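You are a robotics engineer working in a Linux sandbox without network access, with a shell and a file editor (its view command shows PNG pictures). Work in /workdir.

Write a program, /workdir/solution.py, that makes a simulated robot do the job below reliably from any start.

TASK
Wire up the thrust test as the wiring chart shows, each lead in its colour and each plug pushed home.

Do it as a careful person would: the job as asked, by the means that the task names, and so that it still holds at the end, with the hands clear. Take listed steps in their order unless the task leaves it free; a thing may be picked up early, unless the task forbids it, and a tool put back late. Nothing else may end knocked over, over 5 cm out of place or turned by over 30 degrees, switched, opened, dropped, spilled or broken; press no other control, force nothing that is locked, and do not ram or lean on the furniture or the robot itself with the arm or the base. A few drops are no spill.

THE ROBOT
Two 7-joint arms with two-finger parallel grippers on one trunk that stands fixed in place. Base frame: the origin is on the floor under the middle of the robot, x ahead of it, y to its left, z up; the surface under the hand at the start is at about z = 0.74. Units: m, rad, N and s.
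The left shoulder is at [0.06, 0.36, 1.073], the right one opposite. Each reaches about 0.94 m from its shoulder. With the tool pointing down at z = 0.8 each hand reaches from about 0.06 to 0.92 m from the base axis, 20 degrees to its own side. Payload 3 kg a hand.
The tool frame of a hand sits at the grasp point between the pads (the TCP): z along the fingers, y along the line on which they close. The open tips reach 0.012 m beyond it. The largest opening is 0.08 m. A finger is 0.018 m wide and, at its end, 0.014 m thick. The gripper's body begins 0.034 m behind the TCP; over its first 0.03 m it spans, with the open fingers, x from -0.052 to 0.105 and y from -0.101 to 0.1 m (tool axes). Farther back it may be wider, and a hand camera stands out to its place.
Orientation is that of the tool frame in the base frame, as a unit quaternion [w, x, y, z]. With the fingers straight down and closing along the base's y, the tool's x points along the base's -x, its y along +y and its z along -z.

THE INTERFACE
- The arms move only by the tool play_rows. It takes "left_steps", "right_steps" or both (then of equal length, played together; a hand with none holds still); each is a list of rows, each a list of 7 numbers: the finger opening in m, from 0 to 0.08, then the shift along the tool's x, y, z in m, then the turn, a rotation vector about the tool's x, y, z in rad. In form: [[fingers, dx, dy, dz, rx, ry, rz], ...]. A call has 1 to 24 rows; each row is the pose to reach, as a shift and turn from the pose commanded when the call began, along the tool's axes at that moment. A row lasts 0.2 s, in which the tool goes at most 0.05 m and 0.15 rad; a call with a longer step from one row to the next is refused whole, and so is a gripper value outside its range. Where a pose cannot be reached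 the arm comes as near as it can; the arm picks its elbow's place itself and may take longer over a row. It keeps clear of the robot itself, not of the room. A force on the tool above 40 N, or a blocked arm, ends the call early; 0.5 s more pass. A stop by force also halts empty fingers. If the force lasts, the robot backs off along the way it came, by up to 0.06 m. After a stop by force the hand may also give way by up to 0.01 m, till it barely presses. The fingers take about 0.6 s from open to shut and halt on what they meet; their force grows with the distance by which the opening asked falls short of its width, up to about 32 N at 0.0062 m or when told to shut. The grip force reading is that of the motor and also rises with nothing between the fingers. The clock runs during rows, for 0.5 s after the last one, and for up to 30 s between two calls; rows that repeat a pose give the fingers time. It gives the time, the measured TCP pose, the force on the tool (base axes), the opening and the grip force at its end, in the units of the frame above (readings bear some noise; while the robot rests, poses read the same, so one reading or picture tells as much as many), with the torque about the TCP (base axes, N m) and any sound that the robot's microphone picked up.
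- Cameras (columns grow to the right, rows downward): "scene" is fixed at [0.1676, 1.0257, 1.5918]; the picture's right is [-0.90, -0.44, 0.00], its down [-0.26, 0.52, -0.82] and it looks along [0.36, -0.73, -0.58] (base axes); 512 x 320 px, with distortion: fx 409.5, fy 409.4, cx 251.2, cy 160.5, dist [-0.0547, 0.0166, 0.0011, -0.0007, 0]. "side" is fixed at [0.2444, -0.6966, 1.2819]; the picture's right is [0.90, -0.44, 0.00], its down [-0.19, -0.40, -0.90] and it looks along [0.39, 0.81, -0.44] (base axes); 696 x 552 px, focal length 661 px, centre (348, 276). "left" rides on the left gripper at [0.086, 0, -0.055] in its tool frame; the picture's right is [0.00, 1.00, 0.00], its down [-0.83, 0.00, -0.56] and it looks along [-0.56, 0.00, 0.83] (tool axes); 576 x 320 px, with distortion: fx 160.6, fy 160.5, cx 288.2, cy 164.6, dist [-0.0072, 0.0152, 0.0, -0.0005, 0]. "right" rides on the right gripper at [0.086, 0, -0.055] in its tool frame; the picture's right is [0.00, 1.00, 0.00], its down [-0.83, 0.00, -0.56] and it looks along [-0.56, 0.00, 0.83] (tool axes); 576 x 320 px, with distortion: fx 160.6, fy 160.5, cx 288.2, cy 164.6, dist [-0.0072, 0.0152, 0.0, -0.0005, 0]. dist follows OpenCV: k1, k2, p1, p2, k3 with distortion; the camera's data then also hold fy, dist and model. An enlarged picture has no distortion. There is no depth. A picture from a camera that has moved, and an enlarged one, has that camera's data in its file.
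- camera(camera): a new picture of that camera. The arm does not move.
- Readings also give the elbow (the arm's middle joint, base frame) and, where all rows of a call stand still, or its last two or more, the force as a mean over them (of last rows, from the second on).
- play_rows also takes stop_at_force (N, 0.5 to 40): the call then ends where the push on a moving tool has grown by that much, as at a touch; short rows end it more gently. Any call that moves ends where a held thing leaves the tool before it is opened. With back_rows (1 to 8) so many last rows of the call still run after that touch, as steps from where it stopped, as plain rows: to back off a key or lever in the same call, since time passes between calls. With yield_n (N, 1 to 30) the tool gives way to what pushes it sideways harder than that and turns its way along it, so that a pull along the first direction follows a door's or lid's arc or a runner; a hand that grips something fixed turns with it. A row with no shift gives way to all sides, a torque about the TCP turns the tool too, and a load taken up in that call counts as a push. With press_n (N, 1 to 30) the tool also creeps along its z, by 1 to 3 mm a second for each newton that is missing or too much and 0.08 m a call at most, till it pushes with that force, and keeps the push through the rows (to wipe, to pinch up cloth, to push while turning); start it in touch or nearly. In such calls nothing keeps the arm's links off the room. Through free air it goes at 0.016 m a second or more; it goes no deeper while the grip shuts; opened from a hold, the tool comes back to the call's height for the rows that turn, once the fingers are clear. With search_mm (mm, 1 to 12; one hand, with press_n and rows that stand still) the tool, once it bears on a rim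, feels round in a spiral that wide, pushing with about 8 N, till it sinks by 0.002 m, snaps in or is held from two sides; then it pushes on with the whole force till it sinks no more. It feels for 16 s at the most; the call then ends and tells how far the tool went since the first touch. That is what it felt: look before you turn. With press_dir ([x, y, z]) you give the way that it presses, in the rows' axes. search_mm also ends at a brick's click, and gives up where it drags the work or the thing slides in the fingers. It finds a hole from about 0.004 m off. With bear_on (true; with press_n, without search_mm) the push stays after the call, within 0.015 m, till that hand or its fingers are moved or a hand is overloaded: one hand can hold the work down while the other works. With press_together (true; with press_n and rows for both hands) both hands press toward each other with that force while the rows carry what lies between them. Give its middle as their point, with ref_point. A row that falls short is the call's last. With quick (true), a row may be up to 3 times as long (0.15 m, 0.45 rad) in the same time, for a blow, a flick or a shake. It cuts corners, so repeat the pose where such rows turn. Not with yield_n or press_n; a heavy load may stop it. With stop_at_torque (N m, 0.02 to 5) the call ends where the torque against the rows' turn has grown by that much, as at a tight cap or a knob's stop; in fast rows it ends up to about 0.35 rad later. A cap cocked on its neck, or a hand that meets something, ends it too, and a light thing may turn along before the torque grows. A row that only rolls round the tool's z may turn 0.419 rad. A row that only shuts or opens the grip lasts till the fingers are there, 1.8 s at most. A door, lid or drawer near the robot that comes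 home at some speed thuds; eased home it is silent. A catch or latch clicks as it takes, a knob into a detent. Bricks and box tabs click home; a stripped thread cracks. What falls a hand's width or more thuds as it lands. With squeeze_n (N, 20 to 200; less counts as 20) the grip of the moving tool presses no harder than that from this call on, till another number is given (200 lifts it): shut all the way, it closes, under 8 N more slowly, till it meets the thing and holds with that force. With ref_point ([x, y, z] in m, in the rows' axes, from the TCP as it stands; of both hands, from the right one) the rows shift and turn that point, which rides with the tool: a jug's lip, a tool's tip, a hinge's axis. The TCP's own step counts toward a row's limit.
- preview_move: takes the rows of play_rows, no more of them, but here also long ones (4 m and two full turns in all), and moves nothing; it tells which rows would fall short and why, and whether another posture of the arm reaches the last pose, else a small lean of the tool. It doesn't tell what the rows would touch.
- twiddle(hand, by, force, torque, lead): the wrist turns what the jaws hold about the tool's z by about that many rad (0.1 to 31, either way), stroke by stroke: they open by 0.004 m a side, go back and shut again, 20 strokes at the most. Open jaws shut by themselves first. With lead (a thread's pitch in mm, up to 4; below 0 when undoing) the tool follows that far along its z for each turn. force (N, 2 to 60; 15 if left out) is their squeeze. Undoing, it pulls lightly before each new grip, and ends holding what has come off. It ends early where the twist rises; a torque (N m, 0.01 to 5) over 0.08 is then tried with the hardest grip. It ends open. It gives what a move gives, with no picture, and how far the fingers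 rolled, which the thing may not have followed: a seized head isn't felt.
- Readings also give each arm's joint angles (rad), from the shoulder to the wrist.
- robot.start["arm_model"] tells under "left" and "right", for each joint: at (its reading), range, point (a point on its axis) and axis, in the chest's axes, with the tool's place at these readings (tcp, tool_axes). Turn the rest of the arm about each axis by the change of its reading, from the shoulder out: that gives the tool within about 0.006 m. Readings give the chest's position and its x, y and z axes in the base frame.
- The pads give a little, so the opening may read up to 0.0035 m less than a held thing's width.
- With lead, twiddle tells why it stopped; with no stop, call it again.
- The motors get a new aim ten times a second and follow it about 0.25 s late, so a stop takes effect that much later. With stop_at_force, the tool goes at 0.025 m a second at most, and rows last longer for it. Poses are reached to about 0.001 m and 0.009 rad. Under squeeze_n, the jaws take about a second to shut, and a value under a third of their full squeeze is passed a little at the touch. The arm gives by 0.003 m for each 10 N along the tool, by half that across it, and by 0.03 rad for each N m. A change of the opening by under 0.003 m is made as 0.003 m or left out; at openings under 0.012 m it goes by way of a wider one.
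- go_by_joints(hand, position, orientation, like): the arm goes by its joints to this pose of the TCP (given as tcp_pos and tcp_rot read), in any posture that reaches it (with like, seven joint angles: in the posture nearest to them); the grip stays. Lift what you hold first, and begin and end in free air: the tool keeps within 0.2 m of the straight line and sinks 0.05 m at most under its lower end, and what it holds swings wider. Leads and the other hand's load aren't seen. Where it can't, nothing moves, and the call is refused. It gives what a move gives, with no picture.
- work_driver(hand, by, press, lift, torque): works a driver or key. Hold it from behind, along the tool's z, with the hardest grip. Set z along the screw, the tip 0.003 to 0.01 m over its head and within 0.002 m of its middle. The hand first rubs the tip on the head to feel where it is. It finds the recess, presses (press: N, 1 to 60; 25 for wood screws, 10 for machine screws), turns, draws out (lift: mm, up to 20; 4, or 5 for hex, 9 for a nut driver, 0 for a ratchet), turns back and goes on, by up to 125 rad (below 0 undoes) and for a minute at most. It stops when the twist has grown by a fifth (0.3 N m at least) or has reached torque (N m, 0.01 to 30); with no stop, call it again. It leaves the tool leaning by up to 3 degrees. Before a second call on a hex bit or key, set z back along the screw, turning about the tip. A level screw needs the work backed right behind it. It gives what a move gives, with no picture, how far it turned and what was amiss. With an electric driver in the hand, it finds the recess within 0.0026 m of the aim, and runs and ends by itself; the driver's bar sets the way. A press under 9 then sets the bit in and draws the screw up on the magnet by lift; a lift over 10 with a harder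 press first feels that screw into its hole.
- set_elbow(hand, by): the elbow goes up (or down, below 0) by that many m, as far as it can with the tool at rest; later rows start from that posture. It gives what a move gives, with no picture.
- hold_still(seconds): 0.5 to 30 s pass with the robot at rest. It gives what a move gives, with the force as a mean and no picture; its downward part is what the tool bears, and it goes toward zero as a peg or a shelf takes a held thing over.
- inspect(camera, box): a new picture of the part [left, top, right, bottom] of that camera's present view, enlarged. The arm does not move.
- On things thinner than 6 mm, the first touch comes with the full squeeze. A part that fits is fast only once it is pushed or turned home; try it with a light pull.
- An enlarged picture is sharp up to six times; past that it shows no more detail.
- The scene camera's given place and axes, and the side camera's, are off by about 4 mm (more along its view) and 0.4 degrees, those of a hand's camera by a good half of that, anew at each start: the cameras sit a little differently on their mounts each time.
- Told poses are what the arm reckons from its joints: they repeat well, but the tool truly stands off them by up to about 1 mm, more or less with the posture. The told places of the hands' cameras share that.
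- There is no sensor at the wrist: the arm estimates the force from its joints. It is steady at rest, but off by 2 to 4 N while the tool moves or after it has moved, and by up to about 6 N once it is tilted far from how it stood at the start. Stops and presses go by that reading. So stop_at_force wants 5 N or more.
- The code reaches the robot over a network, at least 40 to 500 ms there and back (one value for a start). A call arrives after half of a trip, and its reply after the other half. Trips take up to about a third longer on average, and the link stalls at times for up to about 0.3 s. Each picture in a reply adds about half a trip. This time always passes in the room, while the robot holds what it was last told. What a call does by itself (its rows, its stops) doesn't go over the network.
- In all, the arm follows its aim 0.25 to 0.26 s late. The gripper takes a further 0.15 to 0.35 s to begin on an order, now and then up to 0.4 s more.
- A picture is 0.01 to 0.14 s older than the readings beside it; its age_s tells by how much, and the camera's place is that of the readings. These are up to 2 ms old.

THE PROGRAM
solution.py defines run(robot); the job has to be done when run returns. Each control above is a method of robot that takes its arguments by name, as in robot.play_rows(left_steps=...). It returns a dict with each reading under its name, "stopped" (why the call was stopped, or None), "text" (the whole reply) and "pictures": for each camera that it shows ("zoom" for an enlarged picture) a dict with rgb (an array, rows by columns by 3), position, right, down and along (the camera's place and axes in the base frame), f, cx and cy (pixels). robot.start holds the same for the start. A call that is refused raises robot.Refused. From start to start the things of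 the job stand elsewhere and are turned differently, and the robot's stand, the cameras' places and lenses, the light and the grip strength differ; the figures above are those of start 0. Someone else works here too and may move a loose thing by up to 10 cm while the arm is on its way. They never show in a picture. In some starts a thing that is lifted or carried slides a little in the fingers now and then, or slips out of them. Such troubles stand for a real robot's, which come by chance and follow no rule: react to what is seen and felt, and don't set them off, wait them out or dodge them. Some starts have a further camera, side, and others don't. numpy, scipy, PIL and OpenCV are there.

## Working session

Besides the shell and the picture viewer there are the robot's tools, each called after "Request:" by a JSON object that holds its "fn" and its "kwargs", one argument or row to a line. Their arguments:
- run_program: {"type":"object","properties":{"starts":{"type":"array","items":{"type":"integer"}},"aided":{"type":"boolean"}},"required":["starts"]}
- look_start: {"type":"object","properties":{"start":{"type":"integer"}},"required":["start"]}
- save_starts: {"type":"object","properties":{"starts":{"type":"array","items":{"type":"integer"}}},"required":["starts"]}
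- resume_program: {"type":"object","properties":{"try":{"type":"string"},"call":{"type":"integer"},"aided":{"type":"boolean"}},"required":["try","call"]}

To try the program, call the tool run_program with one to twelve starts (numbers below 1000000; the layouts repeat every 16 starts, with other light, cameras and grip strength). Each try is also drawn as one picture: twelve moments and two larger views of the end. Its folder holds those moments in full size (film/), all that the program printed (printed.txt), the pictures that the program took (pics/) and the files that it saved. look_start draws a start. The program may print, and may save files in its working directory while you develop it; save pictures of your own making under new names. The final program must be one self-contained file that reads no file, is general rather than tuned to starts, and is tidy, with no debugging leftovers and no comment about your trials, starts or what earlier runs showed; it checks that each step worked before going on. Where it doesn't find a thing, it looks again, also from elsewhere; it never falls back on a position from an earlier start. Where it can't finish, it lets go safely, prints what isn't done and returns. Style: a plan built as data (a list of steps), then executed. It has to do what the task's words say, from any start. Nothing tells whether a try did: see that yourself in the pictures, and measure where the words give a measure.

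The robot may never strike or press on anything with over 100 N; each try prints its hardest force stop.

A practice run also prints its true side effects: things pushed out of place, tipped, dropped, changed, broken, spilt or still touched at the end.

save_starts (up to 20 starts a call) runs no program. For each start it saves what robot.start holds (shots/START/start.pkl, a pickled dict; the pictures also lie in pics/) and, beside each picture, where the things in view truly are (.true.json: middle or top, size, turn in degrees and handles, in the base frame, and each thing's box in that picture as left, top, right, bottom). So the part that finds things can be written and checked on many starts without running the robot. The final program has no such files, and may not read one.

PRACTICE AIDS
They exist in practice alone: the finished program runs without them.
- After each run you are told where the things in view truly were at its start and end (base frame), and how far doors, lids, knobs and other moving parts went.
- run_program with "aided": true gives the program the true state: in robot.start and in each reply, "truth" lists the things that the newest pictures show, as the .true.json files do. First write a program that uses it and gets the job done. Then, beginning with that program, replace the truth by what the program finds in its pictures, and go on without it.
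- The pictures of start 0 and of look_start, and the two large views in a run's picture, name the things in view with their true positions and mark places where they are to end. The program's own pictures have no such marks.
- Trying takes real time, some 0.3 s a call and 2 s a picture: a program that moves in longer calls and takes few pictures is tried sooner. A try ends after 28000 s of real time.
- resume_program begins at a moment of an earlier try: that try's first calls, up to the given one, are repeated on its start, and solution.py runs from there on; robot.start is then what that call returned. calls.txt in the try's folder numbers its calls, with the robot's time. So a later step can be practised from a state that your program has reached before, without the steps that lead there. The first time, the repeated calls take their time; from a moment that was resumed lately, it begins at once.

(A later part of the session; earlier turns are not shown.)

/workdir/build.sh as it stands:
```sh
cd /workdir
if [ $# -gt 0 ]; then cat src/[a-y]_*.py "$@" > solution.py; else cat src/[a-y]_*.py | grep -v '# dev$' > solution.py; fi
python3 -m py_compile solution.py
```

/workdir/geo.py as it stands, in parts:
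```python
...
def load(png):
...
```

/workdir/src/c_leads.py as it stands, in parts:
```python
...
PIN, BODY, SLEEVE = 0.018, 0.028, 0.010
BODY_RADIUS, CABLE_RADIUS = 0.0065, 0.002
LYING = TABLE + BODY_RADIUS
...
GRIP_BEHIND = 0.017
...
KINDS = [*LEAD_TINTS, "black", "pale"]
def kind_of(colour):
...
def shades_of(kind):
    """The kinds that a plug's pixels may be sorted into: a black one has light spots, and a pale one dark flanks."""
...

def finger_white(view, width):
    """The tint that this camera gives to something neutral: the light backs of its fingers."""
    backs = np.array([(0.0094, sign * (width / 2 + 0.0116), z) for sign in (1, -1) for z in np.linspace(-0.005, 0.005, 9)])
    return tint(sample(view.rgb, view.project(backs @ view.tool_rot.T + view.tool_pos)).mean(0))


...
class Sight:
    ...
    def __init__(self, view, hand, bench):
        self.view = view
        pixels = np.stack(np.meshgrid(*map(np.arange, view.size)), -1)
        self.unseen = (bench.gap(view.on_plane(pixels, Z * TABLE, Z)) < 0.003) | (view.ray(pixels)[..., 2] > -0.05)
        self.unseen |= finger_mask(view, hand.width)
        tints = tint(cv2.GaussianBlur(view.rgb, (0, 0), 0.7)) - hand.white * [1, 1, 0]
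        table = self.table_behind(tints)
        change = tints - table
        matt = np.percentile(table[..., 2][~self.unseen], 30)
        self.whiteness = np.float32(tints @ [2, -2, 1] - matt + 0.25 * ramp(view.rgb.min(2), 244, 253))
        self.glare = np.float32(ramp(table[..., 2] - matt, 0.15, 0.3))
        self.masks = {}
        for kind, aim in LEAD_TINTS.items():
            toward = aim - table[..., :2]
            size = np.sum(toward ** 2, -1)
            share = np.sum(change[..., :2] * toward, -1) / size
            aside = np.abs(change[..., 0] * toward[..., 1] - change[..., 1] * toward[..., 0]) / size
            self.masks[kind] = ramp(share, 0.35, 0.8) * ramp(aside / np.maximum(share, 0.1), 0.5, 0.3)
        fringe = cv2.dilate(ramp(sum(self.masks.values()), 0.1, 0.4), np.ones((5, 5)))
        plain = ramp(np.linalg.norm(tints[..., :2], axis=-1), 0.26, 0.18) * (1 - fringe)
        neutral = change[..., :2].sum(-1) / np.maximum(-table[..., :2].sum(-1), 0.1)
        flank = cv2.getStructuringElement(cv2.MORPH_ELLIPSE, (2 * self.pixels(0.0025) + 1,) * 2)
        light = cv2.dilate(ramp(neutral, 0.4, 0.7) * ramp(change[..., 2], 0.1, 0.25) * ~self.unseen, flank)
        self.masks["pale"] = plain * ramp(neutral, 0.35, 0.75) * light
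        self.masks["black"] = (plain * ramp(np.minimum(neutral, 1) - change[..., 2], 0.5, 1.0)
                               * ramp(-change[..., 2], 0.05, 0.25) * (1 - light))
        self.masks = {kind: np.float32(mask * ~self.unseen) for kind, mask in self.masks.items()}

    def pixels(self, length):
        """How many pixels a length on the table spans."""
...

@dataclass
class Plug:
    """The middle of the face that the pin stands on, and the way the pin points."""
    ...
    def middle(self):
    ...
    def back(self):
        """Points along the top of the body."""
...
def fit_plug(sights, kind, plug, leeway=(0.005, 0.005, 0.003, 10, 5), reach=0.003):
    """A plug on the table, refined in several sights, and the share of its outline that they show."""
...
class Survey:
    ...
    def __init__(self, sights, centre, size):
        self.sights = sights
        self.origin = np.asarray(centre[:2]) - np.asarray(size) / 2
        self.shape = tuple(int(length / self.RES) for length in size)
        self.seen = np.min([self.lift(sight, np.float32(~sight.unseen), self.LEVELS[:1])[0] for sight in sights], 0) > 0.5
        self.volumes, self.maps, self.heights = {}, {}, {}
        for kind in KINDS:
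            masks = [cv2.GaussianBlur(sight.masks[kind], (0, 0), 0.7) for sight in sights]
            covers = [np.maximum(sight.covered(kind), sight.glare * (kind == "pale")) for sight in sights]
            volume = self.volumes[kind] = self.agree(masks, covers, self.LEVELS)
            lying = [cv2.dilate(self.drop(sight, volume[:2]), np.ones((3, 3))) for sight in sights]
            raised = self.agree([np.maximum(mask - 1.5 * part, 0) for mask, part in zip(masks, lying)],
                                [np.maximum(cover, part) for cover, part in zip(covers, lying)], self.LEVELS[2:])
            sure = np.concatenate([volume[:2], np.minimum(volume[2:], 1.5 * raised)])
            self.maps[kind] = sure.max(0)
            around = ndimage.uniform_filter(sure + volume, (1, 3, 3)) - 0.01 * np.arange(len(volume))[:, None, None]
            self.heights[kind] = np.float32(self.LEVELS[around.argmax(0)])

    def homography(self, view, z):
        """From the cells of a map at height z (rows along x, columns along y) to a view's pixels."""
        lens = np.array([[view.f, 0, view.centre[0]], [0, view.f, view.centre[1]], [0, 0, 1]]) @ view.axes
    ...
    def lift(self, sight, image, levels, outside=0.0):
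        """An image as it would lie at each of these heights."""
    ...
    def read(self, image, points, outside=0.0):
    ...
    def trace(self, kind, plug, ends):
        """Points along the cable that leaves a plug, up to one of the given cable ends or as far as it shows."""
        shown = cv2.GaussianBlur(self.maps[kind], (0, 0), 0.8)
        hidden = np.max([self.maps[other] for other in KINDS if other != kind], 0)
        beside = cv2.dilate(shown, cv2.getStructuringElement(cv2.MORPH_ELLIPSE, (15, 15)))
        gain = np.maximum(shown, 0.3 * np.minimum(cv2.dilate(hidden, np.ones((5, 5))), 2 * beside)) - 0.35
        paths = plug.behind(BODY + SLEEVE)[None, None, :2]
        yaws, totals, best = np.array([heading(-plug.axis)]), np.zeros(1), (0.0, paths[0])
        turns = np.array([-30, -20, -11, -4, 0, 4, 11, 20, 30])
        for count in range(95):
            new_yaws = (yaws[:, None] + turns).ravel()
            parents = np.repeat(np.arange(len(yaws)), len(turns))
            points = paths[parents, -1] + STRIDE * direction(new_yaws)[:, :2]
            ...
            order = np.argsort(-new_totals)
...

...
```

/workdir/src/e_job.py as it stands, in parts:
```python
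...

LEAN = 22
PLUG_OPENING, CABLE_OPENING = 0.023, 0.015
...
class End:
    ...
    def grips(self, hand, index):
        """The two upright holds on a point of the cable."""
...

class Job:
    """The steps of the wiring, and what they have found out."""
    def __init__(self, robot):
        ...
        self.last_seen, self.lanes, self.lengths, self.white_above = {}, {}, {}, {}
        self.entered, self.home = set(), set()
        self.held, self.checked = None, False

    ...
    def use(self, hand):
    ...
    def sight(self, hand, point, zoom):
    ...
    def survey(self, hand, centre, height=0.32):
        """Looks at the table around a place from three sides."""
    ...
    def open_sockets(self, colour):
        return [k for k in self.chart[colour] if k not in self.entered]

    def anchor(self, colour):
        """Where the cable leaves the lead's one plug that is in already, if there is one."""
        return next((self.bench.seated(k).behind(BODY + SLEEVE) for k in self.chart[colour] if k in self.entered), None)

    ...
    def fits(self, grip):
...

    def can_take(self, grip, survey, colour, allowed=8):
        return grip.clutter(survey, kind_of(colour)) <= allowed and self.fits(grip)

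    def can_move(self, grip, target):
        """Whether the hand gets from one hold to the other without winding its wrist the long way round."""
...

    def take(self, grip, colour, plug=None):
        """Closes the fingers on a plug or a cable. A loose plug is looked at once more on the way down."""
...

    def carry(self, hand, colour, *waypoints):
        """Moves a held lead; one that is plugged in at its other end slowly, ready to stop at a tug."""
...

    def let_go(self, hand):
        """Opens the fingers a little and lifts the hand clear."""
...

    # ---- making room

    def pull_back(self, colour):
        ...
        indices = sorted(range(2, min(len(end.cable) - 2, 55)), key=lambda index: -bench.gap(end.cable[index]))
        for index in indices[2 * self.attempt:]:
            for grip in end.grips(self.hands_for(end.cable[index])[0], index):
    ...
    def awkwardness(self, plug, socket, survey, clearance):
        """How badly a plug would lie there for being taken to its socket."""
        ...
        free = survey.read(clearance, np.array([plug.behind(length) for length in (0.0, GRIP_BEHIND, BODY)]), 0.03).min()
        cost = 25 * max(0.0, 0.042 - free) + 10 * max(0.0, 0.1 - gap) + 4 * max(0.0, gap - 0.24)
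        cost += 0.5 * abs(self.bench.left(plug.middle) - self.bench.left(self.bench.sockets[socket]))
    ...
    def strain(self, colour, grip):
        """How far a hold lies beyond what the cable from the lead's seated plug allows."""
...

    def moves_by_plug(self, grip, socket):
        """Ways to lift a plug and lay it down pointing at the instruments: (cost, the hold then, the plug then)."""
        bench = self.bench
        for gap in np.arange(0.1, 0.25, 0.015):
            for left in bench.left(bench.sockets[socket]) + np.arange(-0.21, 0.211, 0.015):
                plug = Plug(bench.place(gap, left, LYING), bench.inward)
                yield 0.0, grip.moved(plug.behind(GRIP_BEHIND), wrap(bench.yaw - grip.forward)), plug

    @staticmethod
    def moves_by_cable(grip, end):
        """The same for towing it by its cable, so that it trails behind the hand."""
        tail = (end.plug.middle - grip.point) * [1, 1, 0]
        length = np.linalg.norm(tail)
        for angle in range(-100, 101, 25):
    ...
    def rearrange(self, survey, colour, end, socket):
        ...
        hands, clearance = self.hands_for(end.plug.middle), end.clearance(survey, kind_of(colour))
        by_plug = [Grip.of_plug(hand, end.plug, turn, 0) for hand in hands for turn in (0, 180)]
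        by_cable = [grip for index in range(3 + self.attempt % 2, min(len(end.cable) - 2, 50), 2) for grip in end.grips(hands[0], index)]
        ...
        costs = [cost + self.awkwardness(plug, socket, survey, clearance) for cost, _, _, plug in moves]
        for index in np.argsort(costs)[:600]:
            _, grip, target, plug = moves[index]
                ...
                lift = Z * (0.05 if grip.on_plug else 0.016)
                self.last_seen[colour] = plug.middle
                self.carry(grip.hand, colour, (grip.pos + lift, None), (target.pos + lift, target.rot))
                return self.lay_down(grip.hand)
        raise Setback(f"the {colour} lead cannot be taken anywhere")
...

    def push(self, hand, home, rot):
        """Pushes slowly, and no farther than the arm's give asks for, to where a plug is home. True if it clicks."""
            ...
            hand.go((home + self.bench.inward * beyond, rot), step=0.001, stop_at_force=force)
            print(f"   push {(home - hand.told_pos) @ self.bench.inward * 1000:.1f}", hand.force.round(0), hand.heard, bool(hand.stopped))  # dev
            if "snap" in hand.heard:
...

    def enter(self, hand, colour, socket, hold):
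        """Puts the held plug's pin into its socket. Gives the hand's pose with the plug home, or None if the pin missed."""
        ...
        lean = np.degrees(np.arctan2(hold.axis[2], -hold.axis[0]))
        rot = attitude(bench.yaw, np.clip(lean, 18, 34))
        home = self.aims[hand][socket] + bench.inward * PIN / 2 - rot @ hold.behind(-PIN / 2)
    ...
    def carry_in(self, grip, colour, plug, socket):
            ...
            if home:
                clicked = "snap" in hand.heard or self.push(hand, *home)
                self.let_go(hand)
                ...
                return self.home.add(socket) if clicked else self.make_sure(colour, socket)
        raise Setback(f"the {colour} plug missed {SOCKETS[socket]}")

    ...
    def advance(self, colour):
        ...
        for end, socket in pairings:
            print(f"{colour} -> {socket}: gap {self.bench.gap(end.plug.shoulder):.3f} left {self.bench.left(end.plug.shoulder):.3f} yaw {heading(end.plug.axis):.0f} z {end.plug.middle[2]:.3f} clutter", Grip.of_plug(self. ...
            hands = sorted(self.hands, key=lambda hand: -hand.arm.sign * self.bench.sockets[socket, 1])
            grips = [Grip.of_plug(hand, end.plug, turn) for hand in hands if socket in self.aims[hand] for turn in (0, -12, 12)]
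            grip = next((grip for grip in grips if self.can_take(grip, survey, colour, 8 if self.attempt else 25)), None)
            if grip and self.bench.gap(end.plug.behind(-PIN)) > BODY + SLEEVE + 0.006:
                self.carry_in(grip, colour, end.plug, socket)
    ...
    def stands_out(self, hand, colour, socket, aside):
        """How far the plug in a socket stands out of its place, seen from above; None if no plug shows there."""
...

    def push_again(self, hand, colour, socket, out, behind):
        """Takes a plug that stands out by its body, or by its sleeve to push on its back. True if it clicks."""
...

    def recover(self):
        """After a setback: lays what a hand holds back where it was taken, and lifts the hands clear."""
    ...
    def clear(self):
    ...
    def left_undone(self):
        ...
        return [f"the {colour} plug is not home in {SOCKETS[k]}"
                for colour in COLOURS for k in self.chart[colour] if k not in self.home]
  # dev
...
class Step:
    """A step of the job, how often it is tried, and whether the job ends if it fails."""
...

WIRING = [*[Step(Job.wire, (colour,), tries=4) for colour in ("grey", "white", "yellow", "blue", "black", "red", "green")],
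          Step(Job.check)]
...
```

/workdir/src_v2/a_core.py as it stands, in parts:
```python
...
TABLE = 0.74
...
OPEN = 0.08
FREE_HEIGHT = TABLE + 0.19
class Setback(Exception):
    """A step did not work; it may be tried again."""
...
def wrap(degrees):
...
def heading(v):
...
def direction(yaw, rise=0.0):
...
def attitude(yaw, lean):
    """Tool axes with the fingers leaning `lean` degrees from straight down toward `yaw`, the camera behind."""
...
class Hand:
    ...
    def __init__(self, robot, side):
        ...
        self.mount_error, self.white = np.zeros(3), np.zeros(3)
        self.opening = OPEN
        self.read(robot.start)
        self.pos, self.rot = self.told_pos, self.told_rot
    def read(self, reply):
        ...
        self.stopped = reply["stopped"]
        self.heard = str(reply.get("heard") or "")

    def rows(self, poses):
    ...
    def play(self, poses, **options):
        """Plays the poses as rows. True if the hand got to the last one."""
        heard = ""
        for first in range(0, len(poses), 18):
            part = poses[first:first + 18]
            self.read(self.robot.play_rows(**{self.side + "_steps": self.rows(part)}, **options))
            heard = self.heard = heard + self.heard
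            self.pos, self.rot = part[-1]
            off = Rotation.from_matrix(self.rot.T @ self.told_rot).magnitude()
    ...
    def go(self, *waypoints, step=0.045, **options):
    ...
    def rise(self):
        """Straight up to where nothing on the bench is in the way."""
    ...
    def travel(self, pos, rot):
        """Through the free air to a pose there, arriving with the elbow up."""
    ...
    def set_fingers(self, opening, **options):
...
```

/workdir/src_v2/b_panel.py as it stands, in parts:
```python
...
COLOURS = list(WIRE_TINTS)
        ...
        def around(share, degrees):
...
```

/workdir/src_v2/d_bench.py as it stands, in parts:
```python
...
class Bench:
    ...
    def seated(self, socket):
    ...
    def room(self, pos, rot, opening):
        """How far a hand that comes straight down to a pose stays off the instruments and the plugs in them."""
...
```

```bash
cd /workdir; python3 - <<'E'
import pickle
log,calls,_=pickle.load(open('runs/013_start4/log.pkl','rb'))
for c in calls:
    if c['n'] in (341,342,343,671,672,673): r=c['reply'];print(c['n'],c['stack'][1:5],r['left_tcp_pos'],r['left_grip_width'],r['right_tcp_pos'],r['right_grip_width'],r.get('heard'))
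E
f(){ awk -v a=$2 -v b=$3 '{n=substr($1,2)+0} n>=a&&n<=b' runs/013_start$1/notes.txt | grep -v -E "lean|touch|search|pale \[" | cut -c1-150; echo; }; f 4 280 360; f 4 655 690; grep -h "   lean" runs/013_*/notes.txt | awk '{print $4}' | sort -n | awk '{printf "%s ",$1}'; echo; grep -h "touch" runs/013_*/notes.txt | awk '{print $4}' | sort -n | awk '{printf "%s ",$1}'; for s in 0 1 2 4 6 7 8 9; do grep -c rearrange runs/013_start$s/notes.txt; done | xargs; grep -h "pale " runs/013_*/notes.txt | grep -v seat | cut -d']' -f2- | head -0; grep -H -E "pale (left|right)" runs/013_*/notes.txt | cut -c10-
```

```text
341 ['go', 'shift', 'rise', 'let_go'] [0.4206, 0.4995, 1.0502] 0.0151 [0.6036, -0.2691, 0.9312] 0.0228 None
342 ['survey', 'locate', 'advance', 'wire'] [0.4205, 0.4997, 1.0501] 0.0151 [0.6007, -0.1766, 0.9874] 0.0226 thud
671 ['go', 'let_go', 'lay_down', 'rearrange'] [0.633, 0.059, 0.787] 0.0226 [0.42, -0.4998, 1.0501] 0.0235 None
672 ['go', 'shift', 'rise', 'let_go'] [0.6326, 0.0591, 0.9308] 0.0224 [0.4199, -0.4998, 1.0502] 0.0235 thud
673 ['survey', 'locate', 'advance', 'wire'] [0.6306, 0.135, 0.9883] 0.0224 [0.4201, -0.4998, 1.0501] 0.0235 None
[288 478s] white -> 12: gap 0.144 left -0.121 yaw -20 z 0.748 clutter 119.25
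[288 478s]    rearrange behind 0.017 clutter 71 cost 0.87 by [-0.048 -0.148 -0.009] turn 20 -> gap 0.190 left -0.264 yaw 0
[293 484s] Setback: the white plug is no longer where it was seen.
[312 508s] white -> 12: gap 0.154 left -0.115 yaw -2 z 0.748 clutter 112.5
[312 508s]    rearrange behind 0.118 clutter 0 cost 1.29 by [-0.028  0.059 -0.007] turn -13 -> gap 0.197 left -0.073 yaw -15
[327 537s] white -> 12: gap 0.298 left -0.045 yaw -129 z 0.750 clutter 83.25
[327 537s]    rearrange behind 0.017 clutter 18 cost 0.46 by [ 0.081 -0.232 -0.01 ] turn 129 -> gap 0.190 left -0.264 yaw 0
[347 580s] white -> 12: gap 0.168 left -0.254 yaw -35 z 0.748 clutter 0.0

[659 1165s] green -> 5: gap 0.189 left 0.101 yaw 101 z 0.747 clutter 0.0
[659 1165s]    rearrange behind 0.017 clutter 0 cost 0.01 by [ 0.009 -0.022 -0.007] turn -101 -> gap 0.160 left 0.063 yaw 0
[678 1200s] green -> 5: gap 0.143 left 0.054 yaw 36 z 0.745 clutter 0.0

18.9 19.2 19.6 19.8 20.5 20.5 21.1 21.2 21.2 21.4 21.5 21.6 21.7 21.8 21.8 21.9 21.9 22.0 22.0 22.0 22.1 22.1 22.1 22.2 22.2 22.2 22.2 22.2 22.3 22.3 22.3 22.3 22.4 22.4 22.4 22.5 22.5 22.5 22.5 22.5 22.5 22.5 22.5 22.5 22.5 22.5 22.5 22.5 22.6 22.6 22.6 22.6 22.6 22.6 22.7 22.7 22.7 22.7 22.7 22.7 22.7 22.7 22.7 22.8 22.8 22.8 22.8 22.8 22.8 22.9 22.9 22.9 22.9 22.9 22.9 23.0 23.0 23.0 23.0 23.0 23.1 23.1 23.2 23.2 23.2 23.2 23.3 23.3 23.4 23.5 23.5 23.5 23.5 23.5 23.7 23.8 23.8 24.3 24.3 25.0 25.2 25.2 25.4 26.6 27.3 28.6 28.6 28.9 29.5 29.5 29.8 31.8 
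2.7 3.0 3.3 4.0 4.3 4.4 4.4 4.8 4.8 4.8 4.9 4.9 4.9 5.0 5.0 5.0 5.2 5.3 5.5 5.5 5.5 5.5 5.6 5.6 5.7 5.7 5.8 5.8 5.8 5.8 5.9 5.9 6.0 6.0 6.0 6.0 6.1 6.1 6.2 6.2 6.3 6.3 6.3 6.4 6.4 6.5 6.5 6.5 6.5 6.6 6.6 6.6 6.7 6.8 6.8 7.0 7.0 7.1 7.1 7.2 7.2 7.5 7.5 7.6 7.7 7.7 7.7 7.9 8.0 8.0 8.1 8.6 8.9 9.1 9.3 9.5 9.5 9.5 9.6 10.0 10.0 10.4 10.7 10.8 10.9 10.9 11.0 11.1 11.2 11.3 11.4 11.4 11.4 11.4 11.5 11.6 11.8 11.8 11.8 11.9 12.0 12.2 12.5 12.7 13.0 13.1 13.8 13.9 15.6 15.9 16.6 17.9 9 13 15 10 33 4 9 7
start0/notes.txt:[69 94s]    pale left [0.77 0.77]
start0/notes.txt:[69 94s]    pale right [1.1  1.1  0.62 0.41]
start1/notes.txt:[69 77s]    pale left [0.78]
start1/notes.txt:[69 77s]    pale right [0.83 0.84 0.55 0.59]
start2/notes.txt:[69 96s]    pale left [1.06 1.06]
start2/notes.txt:[69 96s]    pale right [1.02 1.02 0.72 0.64]
start4/notes.txt:[69 86s]    pale left [1.19 1.2 ]
start4/notes.txt:[69 86s]    pale right [1.12 0.69 1.21 0.65]
start6/notes.txt:[69 88s]    pale left [1.19 1.12]
start6/notes.txt:[69 88s]    pale right [0.95 0.91 0.66 0.61]
start7/notes.txt:[69 98s]    pale left [1.28 1.17]
start7/notes.txt:[69 98s]    pale right [1.   0.65 0.92 0.71]
start8/notes.txt:[69 84s]    pale left [0.9]
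start8/notes.txt:[69 84s]    pale right [1.11 1.11 0.67 0.59]
start9/notes.txt:[69 85s]    pale left [1.03 1.03]
start9/notes.txt:[69 85s]    pale right [1.05 1.05 0.61 0.59]
```

```bash
cd /workdir; cat > ed.py <<'E'
def sub(f,a,b):
    s=open(f).read();assert s.count(a)==1,(f,a,s.count(a));open(f,'w').write(s.replace(a,b))
def between(f,a,b,new):
    s=open(f).read();i=s.index(a);j=s.index(b,i);open(f,'w').write(s[:i]+new+s[j:])
A,B,C,D,E=['src/'+n+'.py' for n in('a_core','b_panel','c_leads','d_bench','e_job')]
E
python3 - <<'X'
from ed import *
sub(A,'''        self.heard = str(reply.get("heard") or "")
''','''        self.clicked |= "snap" in str(reply.get("heard"))
''')
sub(A,'''        self.opening = OPEN
        self.read(robot.start)''','''        self.opening, self.clicked = OPEN, False
        self.read(robot.start)''')
sub(A,'''        heard = ""
''','')
sub(A,'''            heard = self.heard = heard + self.heard
''','')
sub(C,'''            self.heights[kind] = np.float32(self.LEVELS[around.argmax(0)])
''','''            self.heights[kind] = np.float32(self.LEVELS[around.argmax(0)])
            thick = cv2.morphologyEx(np.uint8(self.maps[kind] > 0.45), cv2.MORPH_OPEN, disc(3))
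            self.tall[kind] = np.float32((cv2.dilate(thick, disc(1)) > 0) | (self.heights[kind] > self.LEVELS[0] + 0.001))
''')
sub(C,'self.volumes, self.maps, self.heights = {}, {}, {}','self.volumes, self.maps, self.heights, self.tall = {}, {}, {}, {}')
sub(C,'''def finger_white(''','''def disc(radius):
    return cv2.getStructuringElement(cv2.MORPH_ELLIPSE, (2 * radius + 1,) * 2)


def finger_white(''')
sub(C,'''        flank = cv2.getStructuringElement(cv2.MORPH_ELLIPSE, (2 * self.pixels(0.0025) + 1,) * 2)
''','''        flank = disc(self.pixels(0.0025))
''')
sub(C,'cv2.dilate(shown, cv2.getStructuringElement(cv2.MORPH_ELLIPSE, (15, 15)))','cv2.dilate(shown, disc(7))')
sub(C,'''        self.seen = np.min([self.lift(sight, np.float32(~sight.unseen), self.LEVELS[:1])[0] for sight in sights], 0) > 0.5
''','''        self.seen = np.min([self.lift(sight, np.float32(~sight.unseen), self.LEVELS[:1])[0] for sight in sights], 0) > 0.5  # dev
''')
between(E,'LEAN = 22','@dataclass\nclass End','''LEAN, LEAST_LEAN = 22, 18
PLUG_OPENING, CABLE_OPENING = 0.023, 0.015
STAGING_GAP, LANE = 0.16, 0.11
CARRY_HEIGHT = TABLE + 0.105
SHORTEST_CABLE = 0.27


@dataclass
class Grip:
    """A way to take a lead, `behind` a plug's shoulder: leaning to plug it in, or upright to move it."""
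    hand: Hand
    point: np.ndarray
    forward: float
    yaw: float
    lean: float
    behind: float

    @classmethod
    def of_plug(cls, hand, plug, turn, lean, behind):
        forward = heading(plug.axis)
        return cls(hand, plug.behind(behind), forward, forward + turn, lean, behind)

    @property
    def on_plug(self):
        return self.behind < BODY

    @property
    def opening(self):
        if self.behind < 0:
            return 0.012
        if not self.on_plug:
            return CABLE_OPENING
        return PLUG_OPENING if self.lean else 0.02

    @property
    def widths(self):
        """Between which widths the fingers stop if they hold what they should."""
        if self.on_plug:
            return 0.0095 if self.lean else 0.0015, 0.0138
        return 0.0006, 0.009 if self.behind < BODY + 2 * SLEEVE else 0.0048

    @property
    def tip_height(self):
        """Upright fingers still hold a plug when they stay above the cables that lie flat beside it."""
        if not self.on_plug:
            return 0.0
        return 0.0006 if self.lean else 0.0036

    @property
    def rot(self):
        return attitude(self.yaw, self.lean)

    @property
    def pos(self):
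        lean = np.radians(self.lean)
        lowest = TABLE + 0.012 * np.cos(lean) + 0.009 * np.sin(abs(lean)) + self.tip_height
        z = max(lowest, self.point[2] + 0.005)
        return np.r_[self.point[:2], z] - direction(self.yaw) * (z - self.point[2]) * np.tan(lean)

    def moved(self, point, turn):
        """The same hold, brought to another point on the table and turned."""
        return Grip(self.hand, np.r_[point[:2], TABLE], self.forward + turn, self.yaw + turn, self.lean, self.behind)

    def clutter(self, survey, kind):
        """The area in square millimetres that other things take where the fingers, and a plug, need room."""
        half = self.opening / 2 + 0.0155
        along, aside = np.mgrid[-0.012:0.017:0.0015, -half:half:0.0015]
        points = self.point + along[..., None] * direction(self.forward) + aside[..., None] * direction(self.forward + 90)
        own = np.abs(aside) < (0.011 if self.on_plug else 0.007)
        needed = (along < 0.012) | (own & (self.lean > 0))
        flat = 0.1 if self.tip_height > CABLE_RADIUS else 1.0
        taken = [(survey.read(survey.maps[other], points) > 0.45) * np.maximum(survey.read(survey.tall[other], points), flat)
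                 * ~(own & (other in shades_of(kind) or self.behind < GRIP_BEHIND)) for other in KINDS]
        return float(np.sum(np.max(taken, 0)[needed])) * 1.5 ** 2


''')
sub(E,'''        self.entered, self.home = set(), set()
''','''        self.plugged = {}
        self.missed_at, self.laid_at = [], []
''')
sub(E,'if k not in self.entered]','if k not in self.plugged]')
sub(E,'if k in self.entered), None)','if k in self.plugged), None)')
between(E,'    def can_take(','    def can_move','''    def misses(self, grip):
        """How often the fingers have failed at this place."""
        return sum(np.linalg.norm((point - grip.point)[:2]) < 0.006 for point in self.missed_at)

    def can_take(self, grip, survey, colour):
        allowed = 25 if grip.on_plug else 8
        return grip.clutter(survey, kind_of(colour)) + 13 * self.misses(grip) <= allowed and self.fits(grip)

''')
between(E,'    def take(','    def carry(','''    def look_closely(self, grip, colour, plug):
        """Sees a loose plug once more on the way down to it, and gives the hold and the plug as they are then."""
        hand = grip.hand
        if plug.middle[2] < LYING + 0.005 and abs(plug.pitch) < 14:
            level = direction(heading(plug.axis))
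            plug = Plug(np.r_[plug.middle[:2], LYING] + level * BODY / 2, level)
        sights = []
        for up, rot in ((0.13, attitude(grip.yaw, 0)), (0.095, grip.rot)):
            hand.go((grip.pos + Z * up, rot))
            sights.append(self.sight(hand, plug.middle, 3))
        plug, share = fit_plug(sights, kind_of(colour), plug, (0.005, 0.005, 0.00003, 8, 0.1), 0.005)
        print(f"   close {share:.2f}")  # dev
        if share < 0.3:
            raise Setback(f"the {colour} plug is no longer where it was seen")
        return Grip.of_plug(hand, plug, grip.yaw - grip.forward, grip.lean, grip.behind), plug

    def take(self, grip, colour, plug=None):
        """Closes the fingers on a plug or a cable."""
        hand = self.use(grip.hand)
        self.missed_at.append(grip.point)
        self.checked = False
        hand.travel(np.r_[grip.pos[:2], FREE_HEIGHT], attitude(grip.yaw, 0))
        hand.opening, hand.clicked = grip.opening, False
        if plug and grip.on_plug:
            grip, plug = self.look_closely(grip, colour, plug)
        if not hand.go((grip.pos + Z * 0.095, grip.rot), (grip.pos + Z * 0.045, None), step=0.025):
            raise Setback(f"the hand did not get above the {colour} lead")
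        hand.go(*[(grip.pos + Z * up, grip.rot) for up in (0.014, 0.009, 0.005, 0.002, 0.0)], stop_at_force=8)
        if hand.told_pos[2] > grip.pos[2] + 0.0035 - grip.tip_height / 2:
            raise Setback(f"the hand met something on its way down to the {colour} lead")
        hand.set_fingers(0.0, squeeze_n=200 if grip.lean else 20)
        if not grip.widths[0] < hand.width < grip.widths[1]:
            raise Setback(f"the fingers closed to {hand.width * 1000:.1f} mm at the {colour} lead")
        self.missed_at.pop()
        self.held = grip
        return grip, plug

''')
between(E,'    def let_go(','    # ---- making room','''    def let_go(self, hand, opening=PLUG_OPENING):
        """Opens the fingers if they are shut, and lifts the hand clear."""
        self.held = None
        if not hand.opening:
            hand.set_fingers(opening)
            hand.go((hand.pos + Z * 0.03 - hand.rot[:, 2] * [1, 1, 0] * 0.015, None), step=0.012)
        hand.rise()
        hand.opening = OPEN

    def lay_down(self, hand):
        """Lets go on the table, so wide that a plug which springs round does not wedge between the fingers."""
        hand.go((np.r_[hand.pos[:2], TABLE + 0.017], None), stop_at_force=6)
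        self.let_go(hand, 0.05 if self.held.on_plug else PLUG_OPENING)

''')
sub(E,'for index in indices[2 * self.attempt:]:','for index in indices:')
sub(E,'4 * max(0.0, gap - 0.24)','1.5 * max(0.0, gap - 0.17)\n        cost += 0.15 * sum(np.linalg.norm(plug.middle - place) < 0.03 for place in self.laid_at[-3:])')
between(E,'    def moves_by_plug','    @staticmethod','''    def moves_by_plug(self, grip, socket):
        """Ways to lift a plug and lay it down so that it springs back to point at the instruments.

        Gives (cost, the hold then, the plug then)."""
        bench = self.bench
        turn = wrap(bench.yaw - grip.forward)
        for gap in np.arange(0.1, 0.25, 0.02):
            for left in bench.left(bench.sockets[socket]) + np.arange(-0.2, 0.21, 0.02):
                plug = Plug(bench.place(gap, left, LYING), bench.inward)
                for cost, more in ((0.0, np.clip(0.55 * turn, -40, 40)), (0.3, 0.0)):
                    yield cost + 6 * abs(grip.behind - GRIP_BEHIND), grip.moved(plug.behind(grip.behind), turn + more), plug

''')
between(E,'        by_plug = [Grip.of_plug','        for index in np.argsort(costs)','''        by_plug = [Grip.of_plug(hand, end.plug, turn, 0, behind) for hand in hands for turn in (0, 180)
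                   for behind in (GRIP_BEHIND, 0.006, 0.027, -0.012)]
        by_cable = [grip for index in range(3, min(len(end.cable) - 2, 50), 2) for grip in end.grips(hands[0], index)]
        moves, places = [], {}
        for grip in by_plug + by_cable:
            clutter = grip.clutter(survey, kind_of(colour))
            if clutter < 120 and self.fits(grip):
                risk = 0.02 * clutter + 0.6 * self.misses(grip) + 0.05 * hands.index(grip.hand)
                for cost, target, plug in self.moves_by_plug(grip, socket) if grip.on_plug else self.moves_by_cable(grip, end):
                    place = (*plug.shoulder, *plug.axis)
                    if place not in places:
                        places[place] = self.awkwardness(plug, socket, survey, clearance)
                    moves.append((risk + cost + places[place] + 30 * self.strain(colour, target), grip, target, plug))
        costs = [move[0] for move in moves]
''')
sub(E,'''                self.last_seen[colour] = plug.middle
''','''                self.last_seen[colour] = plug.middle
                self.laid_at.append(plug.middle)
''')
between(E,'    def push(','    def enter(','''    def push(self, hand, socket, home, rot):
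        """Pushes slowly, and no farther than the arm's give asks for, until the plug has clicked and is fully in."""
        for beyond, force in ((0.003, 20), (0.008, 37)):
            hand.go((home + self.bench.inward * beyond, rot), step=0.001, stop_at_force=force)
            print(f"   push {(home - hand.told_pos) @ self.bench.inward * 1000:.1f}", hand.force.round(0), "snap" * hand.clicked, bool(hand.stopped))  # dev
            if hand.clicked or self.plugged[socket] == CLICKED:
                self.plugged[socket] = CLICKED if hand.stopped else HOME
            if self.plugged[socket] == HOME:
                break
        self.let_go(hand)

''')
sub(E,'np.clip(lean, 18, 34)','np.clip(lean, LEAST_LEAN, 34)')
s=open(E).read().replace('hand.heard','"snap" * hand.clicked');open(E,'w').write(s)
between(E,'                clicked = "snap" in','        raise Setback(f"the {colour} plug missed','''                self.plugged[socket], self.held = STARTED, None
                self.last_seen[colour] = self.bench.seated(socket).behind(0.1)
                self.push(hand, socket, *home)
                if self.plugged[socket] != HOME:
                    self.make_sure(colour, socket)
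                return
''')
sub(E,'Grip.of_plug(self.left, end.plug).clutter','Grip.of_plug(self.left, end.plug, 0, LEAN, GRIP_BEHIND).clutter')
between(E,'            grips = [Grip.of_plug(hand, end.plug, turn) for hand in hands','            if grip and self.bench.gap','''            grips = [Grip.of_plug(hand, end.plug, turn, lean, GRIP_BEHIND) for turn, lean in ((0, LEAN), (-12, LEAN), (12, LEAN), (0, LEAST_LEAN))
                     for hand in hands if socket in self.aims[hand]]
            grip = next((grip for grip in grips if self.can_take(grip, survey, colour)), None)
''')
between(E,'    def push_again','    def recover','''    def push_again(self, hand, colour, socket, out, by_sleeve):
        """Takes a plug that stands out by its body, or by its sleeve to push on its back."""
        bench = self.bench
        behind, up = (BODY + 0.014, 0.003) if by_sleeve else (GRIP_BEHIND + 0.003, 0.0)
        point = self.aims[hand][socket] - bench.inward * (out + behind) + Z * up
        grip, _ = self.take(Grip(hand, point, bench.yaw, bench.yaw, LEAST_LEAN, behind), colour)
        self.held = None
        self.push(hand, socket, grip.pos + bench.inward * (out + 0.002), grip.rot)

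    def make_sure(self, colour, socket):
        """Looks at the plug in a socket, and pushes it again until it has clicked home."""
        hand = self.use(max((hand for hand in self.hands if socket in self.aims[hand]),
                            key=lambda hand: hand.arm.sign * self.bench.sockets[socket, 1]))
        shown = False
        for aside, by_sleeve in ((0.035, False), (0.015, True), (0.055, False), (0.025, True)):
            out = self.stands_out(hand, colour, socket, aside)
            if out is None:
                continue
            shown = True
            if out > 0.0035:
                self.plugged[socket] = STARTED
            if self.plugged[socket] != HOME:
                self.push_again(hand, colour, socket, out, by_sleeve)
            if self.plugged[socket] == HOME:
                return
        if not shown:
            del self.plugged[socket]

    def check(self):
        """Looks at every plug that went in, unless all were home at the last look and nothing was touched since."""
        colours = {socket: colour for colour in COLOURS for socket in self.chart[colour]}
        for socket in [] if self.checked else sorted(self.plugged):
            self.make_sure(colours[socket], socket)
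        self.checked = all(state == HOME for state in self.plugged.values())

''')
sub(E,'if k not in self.home]','if self.plugged.get(k) != HOME]')
sub(E,'''class Job:''','''STARTED, CLICKED, HOME = "started", "clicked", "home"


class Job:''')
sub(E,'(colour,), tries=4)','(colour,), tries=6)')
X
cat > exp5.py <<'X'


def trial(job, colour):
    for socket in job.chart[colour]:
        if socket not in job.plugged: continue
        hand = max((hand for hand in job.hands if socket in job.aims[hand]), key=lambda hand: hand.arm.sign * job.bench.sockets[socket, 1])
        bench = job.bench
        for name, behind, up, opening in [("body", .02, 0, 0), ("sl0", .042, 0, 0), ("sl3", .042, .003, 0), ("sl3open", .042, .003, .0085), ("sl5", .042, .005, 0), ("sl3open", .042, .003, .007)]:
            grip, _ = job.take(Grip(hand, job.aims[hand][socket] - bench.inward * 0.02, bench.yaw, bench.yaw, 18, 0.02), colour)
            job.held = None
            hand.go((grip.pos - bench.inward * 0.008, grip.rot), step=0.001)
            print("pulled", hand.force.round(0), ((hand.told_pos - grip.pos) * 1000).round(1))
            job.let_go(hand)
            out = job.stands_out(hand, colour, socket, 0.035)
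            if out is None: break
            job.plugged[socket] = STARTED
            point = job.aims[hand][socket] - bench.inward * (out + behind) + Z * up
            grip = Grip(hand, point, bench.yaw, bench.yaw, 18, behind)
            hand.opening, hand.clicked = grip.opening, False
            hand.go((grip.pos + Z * 0.095, grip.rot), (grip.pos + Z * 0.02, None), (grip.pos, None), step=0.02)
            hand.set_fingers(opening, squeeze_n=200)
            line = f"VARIANT {socket} {name} {opening} out {out * 1000:.1f} w {hand.width * 1000:.1f}:"
            home = grip.pos + bench.inward * (out + 0.002)
            for beyond in (0.0, 0.002, 0.004, 0.006, 0.008, 0.010):
                hand.go((home + bench.inward * beyond, grip.rot), step=0.001, stop_at_force=39)
                line += f" {(home - hand.told_pos) @ bench.inward * 1000:.1f}{hand.force.round(0).astype(int)}" + "!" * bool(hand.stopped)
                if hand.clicked or hand.stopped: break
            print(line, "SNAP" * hand.clicked)
            if hand.clicked: job.plugged[socket] = HOME
            hand.opening = 0
            job.let_go(hand)
            if not hand.clicked: job.make_sure(colour, socket)

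PLAN = PLAN[:7] + [Step(Job.pull_back, (c,)) for c in ("green", "black")] + [Step(Job.wire, ("black",), tries=4), Step(trial, ("black",), tries=1)]
X
bash build.sh spy.py exp5.py devrun.py; tail -5 spy.py | head -2
```

```text
                s.truth=o.get('truth',[])
                s.log.append(dict(n=s.n,tag=s.tag,stack=st,side=k['camera'],pic=o['pictures']['zoom'],truth=s.truth,width=s.last.get(k['camera']+'_grip_width')))
```

Request:
{"fn": "run_program", "kwargs": {
  "starts": [2,7],
  "aided": true
}}

```text
start 2: the program ran to its end; ended at 1106 s after 624 calls; force stops 5, the hardest at 45 N; side effects: none; picture: runs/014_start2/film.png
truly, at the start (base frame, m): black lead middle [0.643, 0.389, 0.743]; black plug middle [0.713, 0.456, 0.746], turned -61.0 degrees; black plug middle [0.739, 0.41, 0.746], turned -64.0 degrees; green lead middle [0.655, 0.342, 0.745]; green plug middle [0.764, 0.326, 0.746], turned -109.0 degrees; green plug middle [0.74, 0.283, 0.746], turned -109.0 degrees; red lead middle [0.598, 0.192, 0.743]; red plug middle [0.685, 0.234, 0.746], turned -80.0 degrees; red plug middle [0.694, 0.182, 0.746], turned -80.0 degrees; yellow lead middle [0.612, 0.079, 0.742]; yellow plug middle [0.703, 0.124, 0.746], turned -78.0 degrees; yellow plug middle [0.714, 0.073, 0.746], turned -79.0 degrees; white lead middle [0.63, -0.024, 0.742]; white plug middle [0.73, 0.03, 0.746], turned -75.0 degrees; white plug middle [0.744, -0.02, 0.746], turned -75.0 degrees; blue lead middle [0.621, -0.101, 0.743]
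truly, at the end (base frame, m): black lead middle [0.71, 0.316, 0.765]; black plug middle [0.8, 0.384, 0.78], turned -91.0 degrees; black plug middle [0.793, 0.26, 0.779], turned -90.0 degrees; green lead middle [0.56, 0.33, 0.745]; green plug middle [0.648, 0.311, 0.747], turned 87.0 degrees; green plug middle [0.665, 0.286, 0.748], turned 67.0 degrees; red lead middle [0.598, 0.192, 0.743]; red plug middle [0.685, 0.234, 0.746], turned -80.0 degrees; red plug middle [0.694, 0.182, 0.746], turned -80.0 degrees; yellow lead middle [0.612, 0.079, 0.742]; yellow plug middle [0.703, 0.124, 0.746], turned -78.0 degrees; yellow plug middle [0.714, 0.073, 0.746], turned -79.0 degrees; white lead middle [0.63, -0.024, 0.742]; white plug middle [0.73, 0.03, 0.746], turned -75.0 degrees; white plug middle [0.744, -0.02, 0.746], turned -75.0 degrees; blue lead middle [0.621, -0.101, 0.743]
114 lines; 0 retries; [624 1106s] Not done: the red plug is not home in supply +; the red plug is not home in controller +; the black plug is not home in supply -; the yellow plug is not home in controller U; the yellow plug is not home in stand U; the green plug is not home in controller V; the green plug is not home in stand W; the blue plug is not home in controller W; the blue plug is not home in stand V; the white plug is not home in controller SIG; the white plug is not home in console SIG; the grey plug is not home in stand LOAD; the grey plug is not home in console LOAD.

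start 7: the program ran to its end; ended at 2032 s after 1086 calls; force stops 11, the hardest at 57 N; side effects: none; picture: runs/014_start7/film.png
truly, at the start (base frame, m): black lead middle [0.541, 0.426, 0.743]; black plug middle [0.635, 0.404, 0.746], turned -118.0 degrees; black plug middle [0.611, 0.358, 0.746], turned -118.0 degrees; green lead middle [0.59, 0.309, 0.742]; green plug middle [0.697, 0.345, 0.746], turned -82.0 degrees; green plug middle [0.689, 0.3, 0.746], turned -82.0 degrees; red lead middle [0.606, 0.24, 0.743]; red plug middle [0.704, 0.244, 0.746], turned -100.0 degrees; red plug middle [0.692, 0.195, 0.746], turned -105.0 degrees; yellow lead middle [0.542, 0.088, 0.742]; yellow plug middle [0.642, 0.107, 0.746], turned -94.0 degrees; yellow plug middle [0.638, 0.055, 0.746], turned -94.0 degrees; white lead middle [0.615, -0.045, 0.742]; white plug middle [0.711, 0.019, 0.746], turned -70.0 degrees; white plug middle [0.729, -0.03, 0.746], turned -70.0 degrees; blue lead middle [0.604, -0.134, 0.743]
truly, at the end (base frame, m): black lead middle [0.661, 0.326, 0.774]; black plug middle [0.75, 0.383, 0.78], turned -90.0 degrees; black plug middle [0.75, 0.259, 0.78], turned -83.0 degrees; green lead middle [0.482, 0.313, 0.742]; green plug middle [0.589, 0.338, 0.747], turned -92.0 degrees; green plug middle [0.583, 0.286, 0.747], turned -87.0 degrees; red lead middle [0.606, 0.24, 0.743]; red plug middle [0.704, 0.244, 0.746], turned -100.0 degrees; red plug middle [0.692, 0.195, 0.747], turned -105.0 degrees; yellow lead middle [0.542, 0.088, 0.742]; yellow plug middle [0.642, 0.107, 0.746], turned -94.0 degrees; yellow plug middle [0.638, 0.055, 0.746], turned -94.0 degrees; white lead middle [0.615, -0.045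, 0.742]; white plug middle [0.711, 0.019, 0.746], turned -70.0 degrees; white plug middle [0.729, -0.03, 0.746], turned -70.0 degrees; blue lead middle [0.604, -0.134, 0.743]
207 lines; 0 retries; [1086 2032s] Not done: the red plug is not home in supply +; the red plug is not home in controller +; the black plug is not home in supply -; the black plug is not home in controller -; the yellow plug is not home in controller U; the yellow plug is not home in stand U; the green plug is not home in controller V; the green plug is not home in stand W; the blue plug is not home in controller W; the blue plug is not home in stand V; the white plug is not home in controller SIG; the white plug is not home in console SIG; the grey plug is not home in stand LOAD; the grey plug is not home in console LOAD.
```

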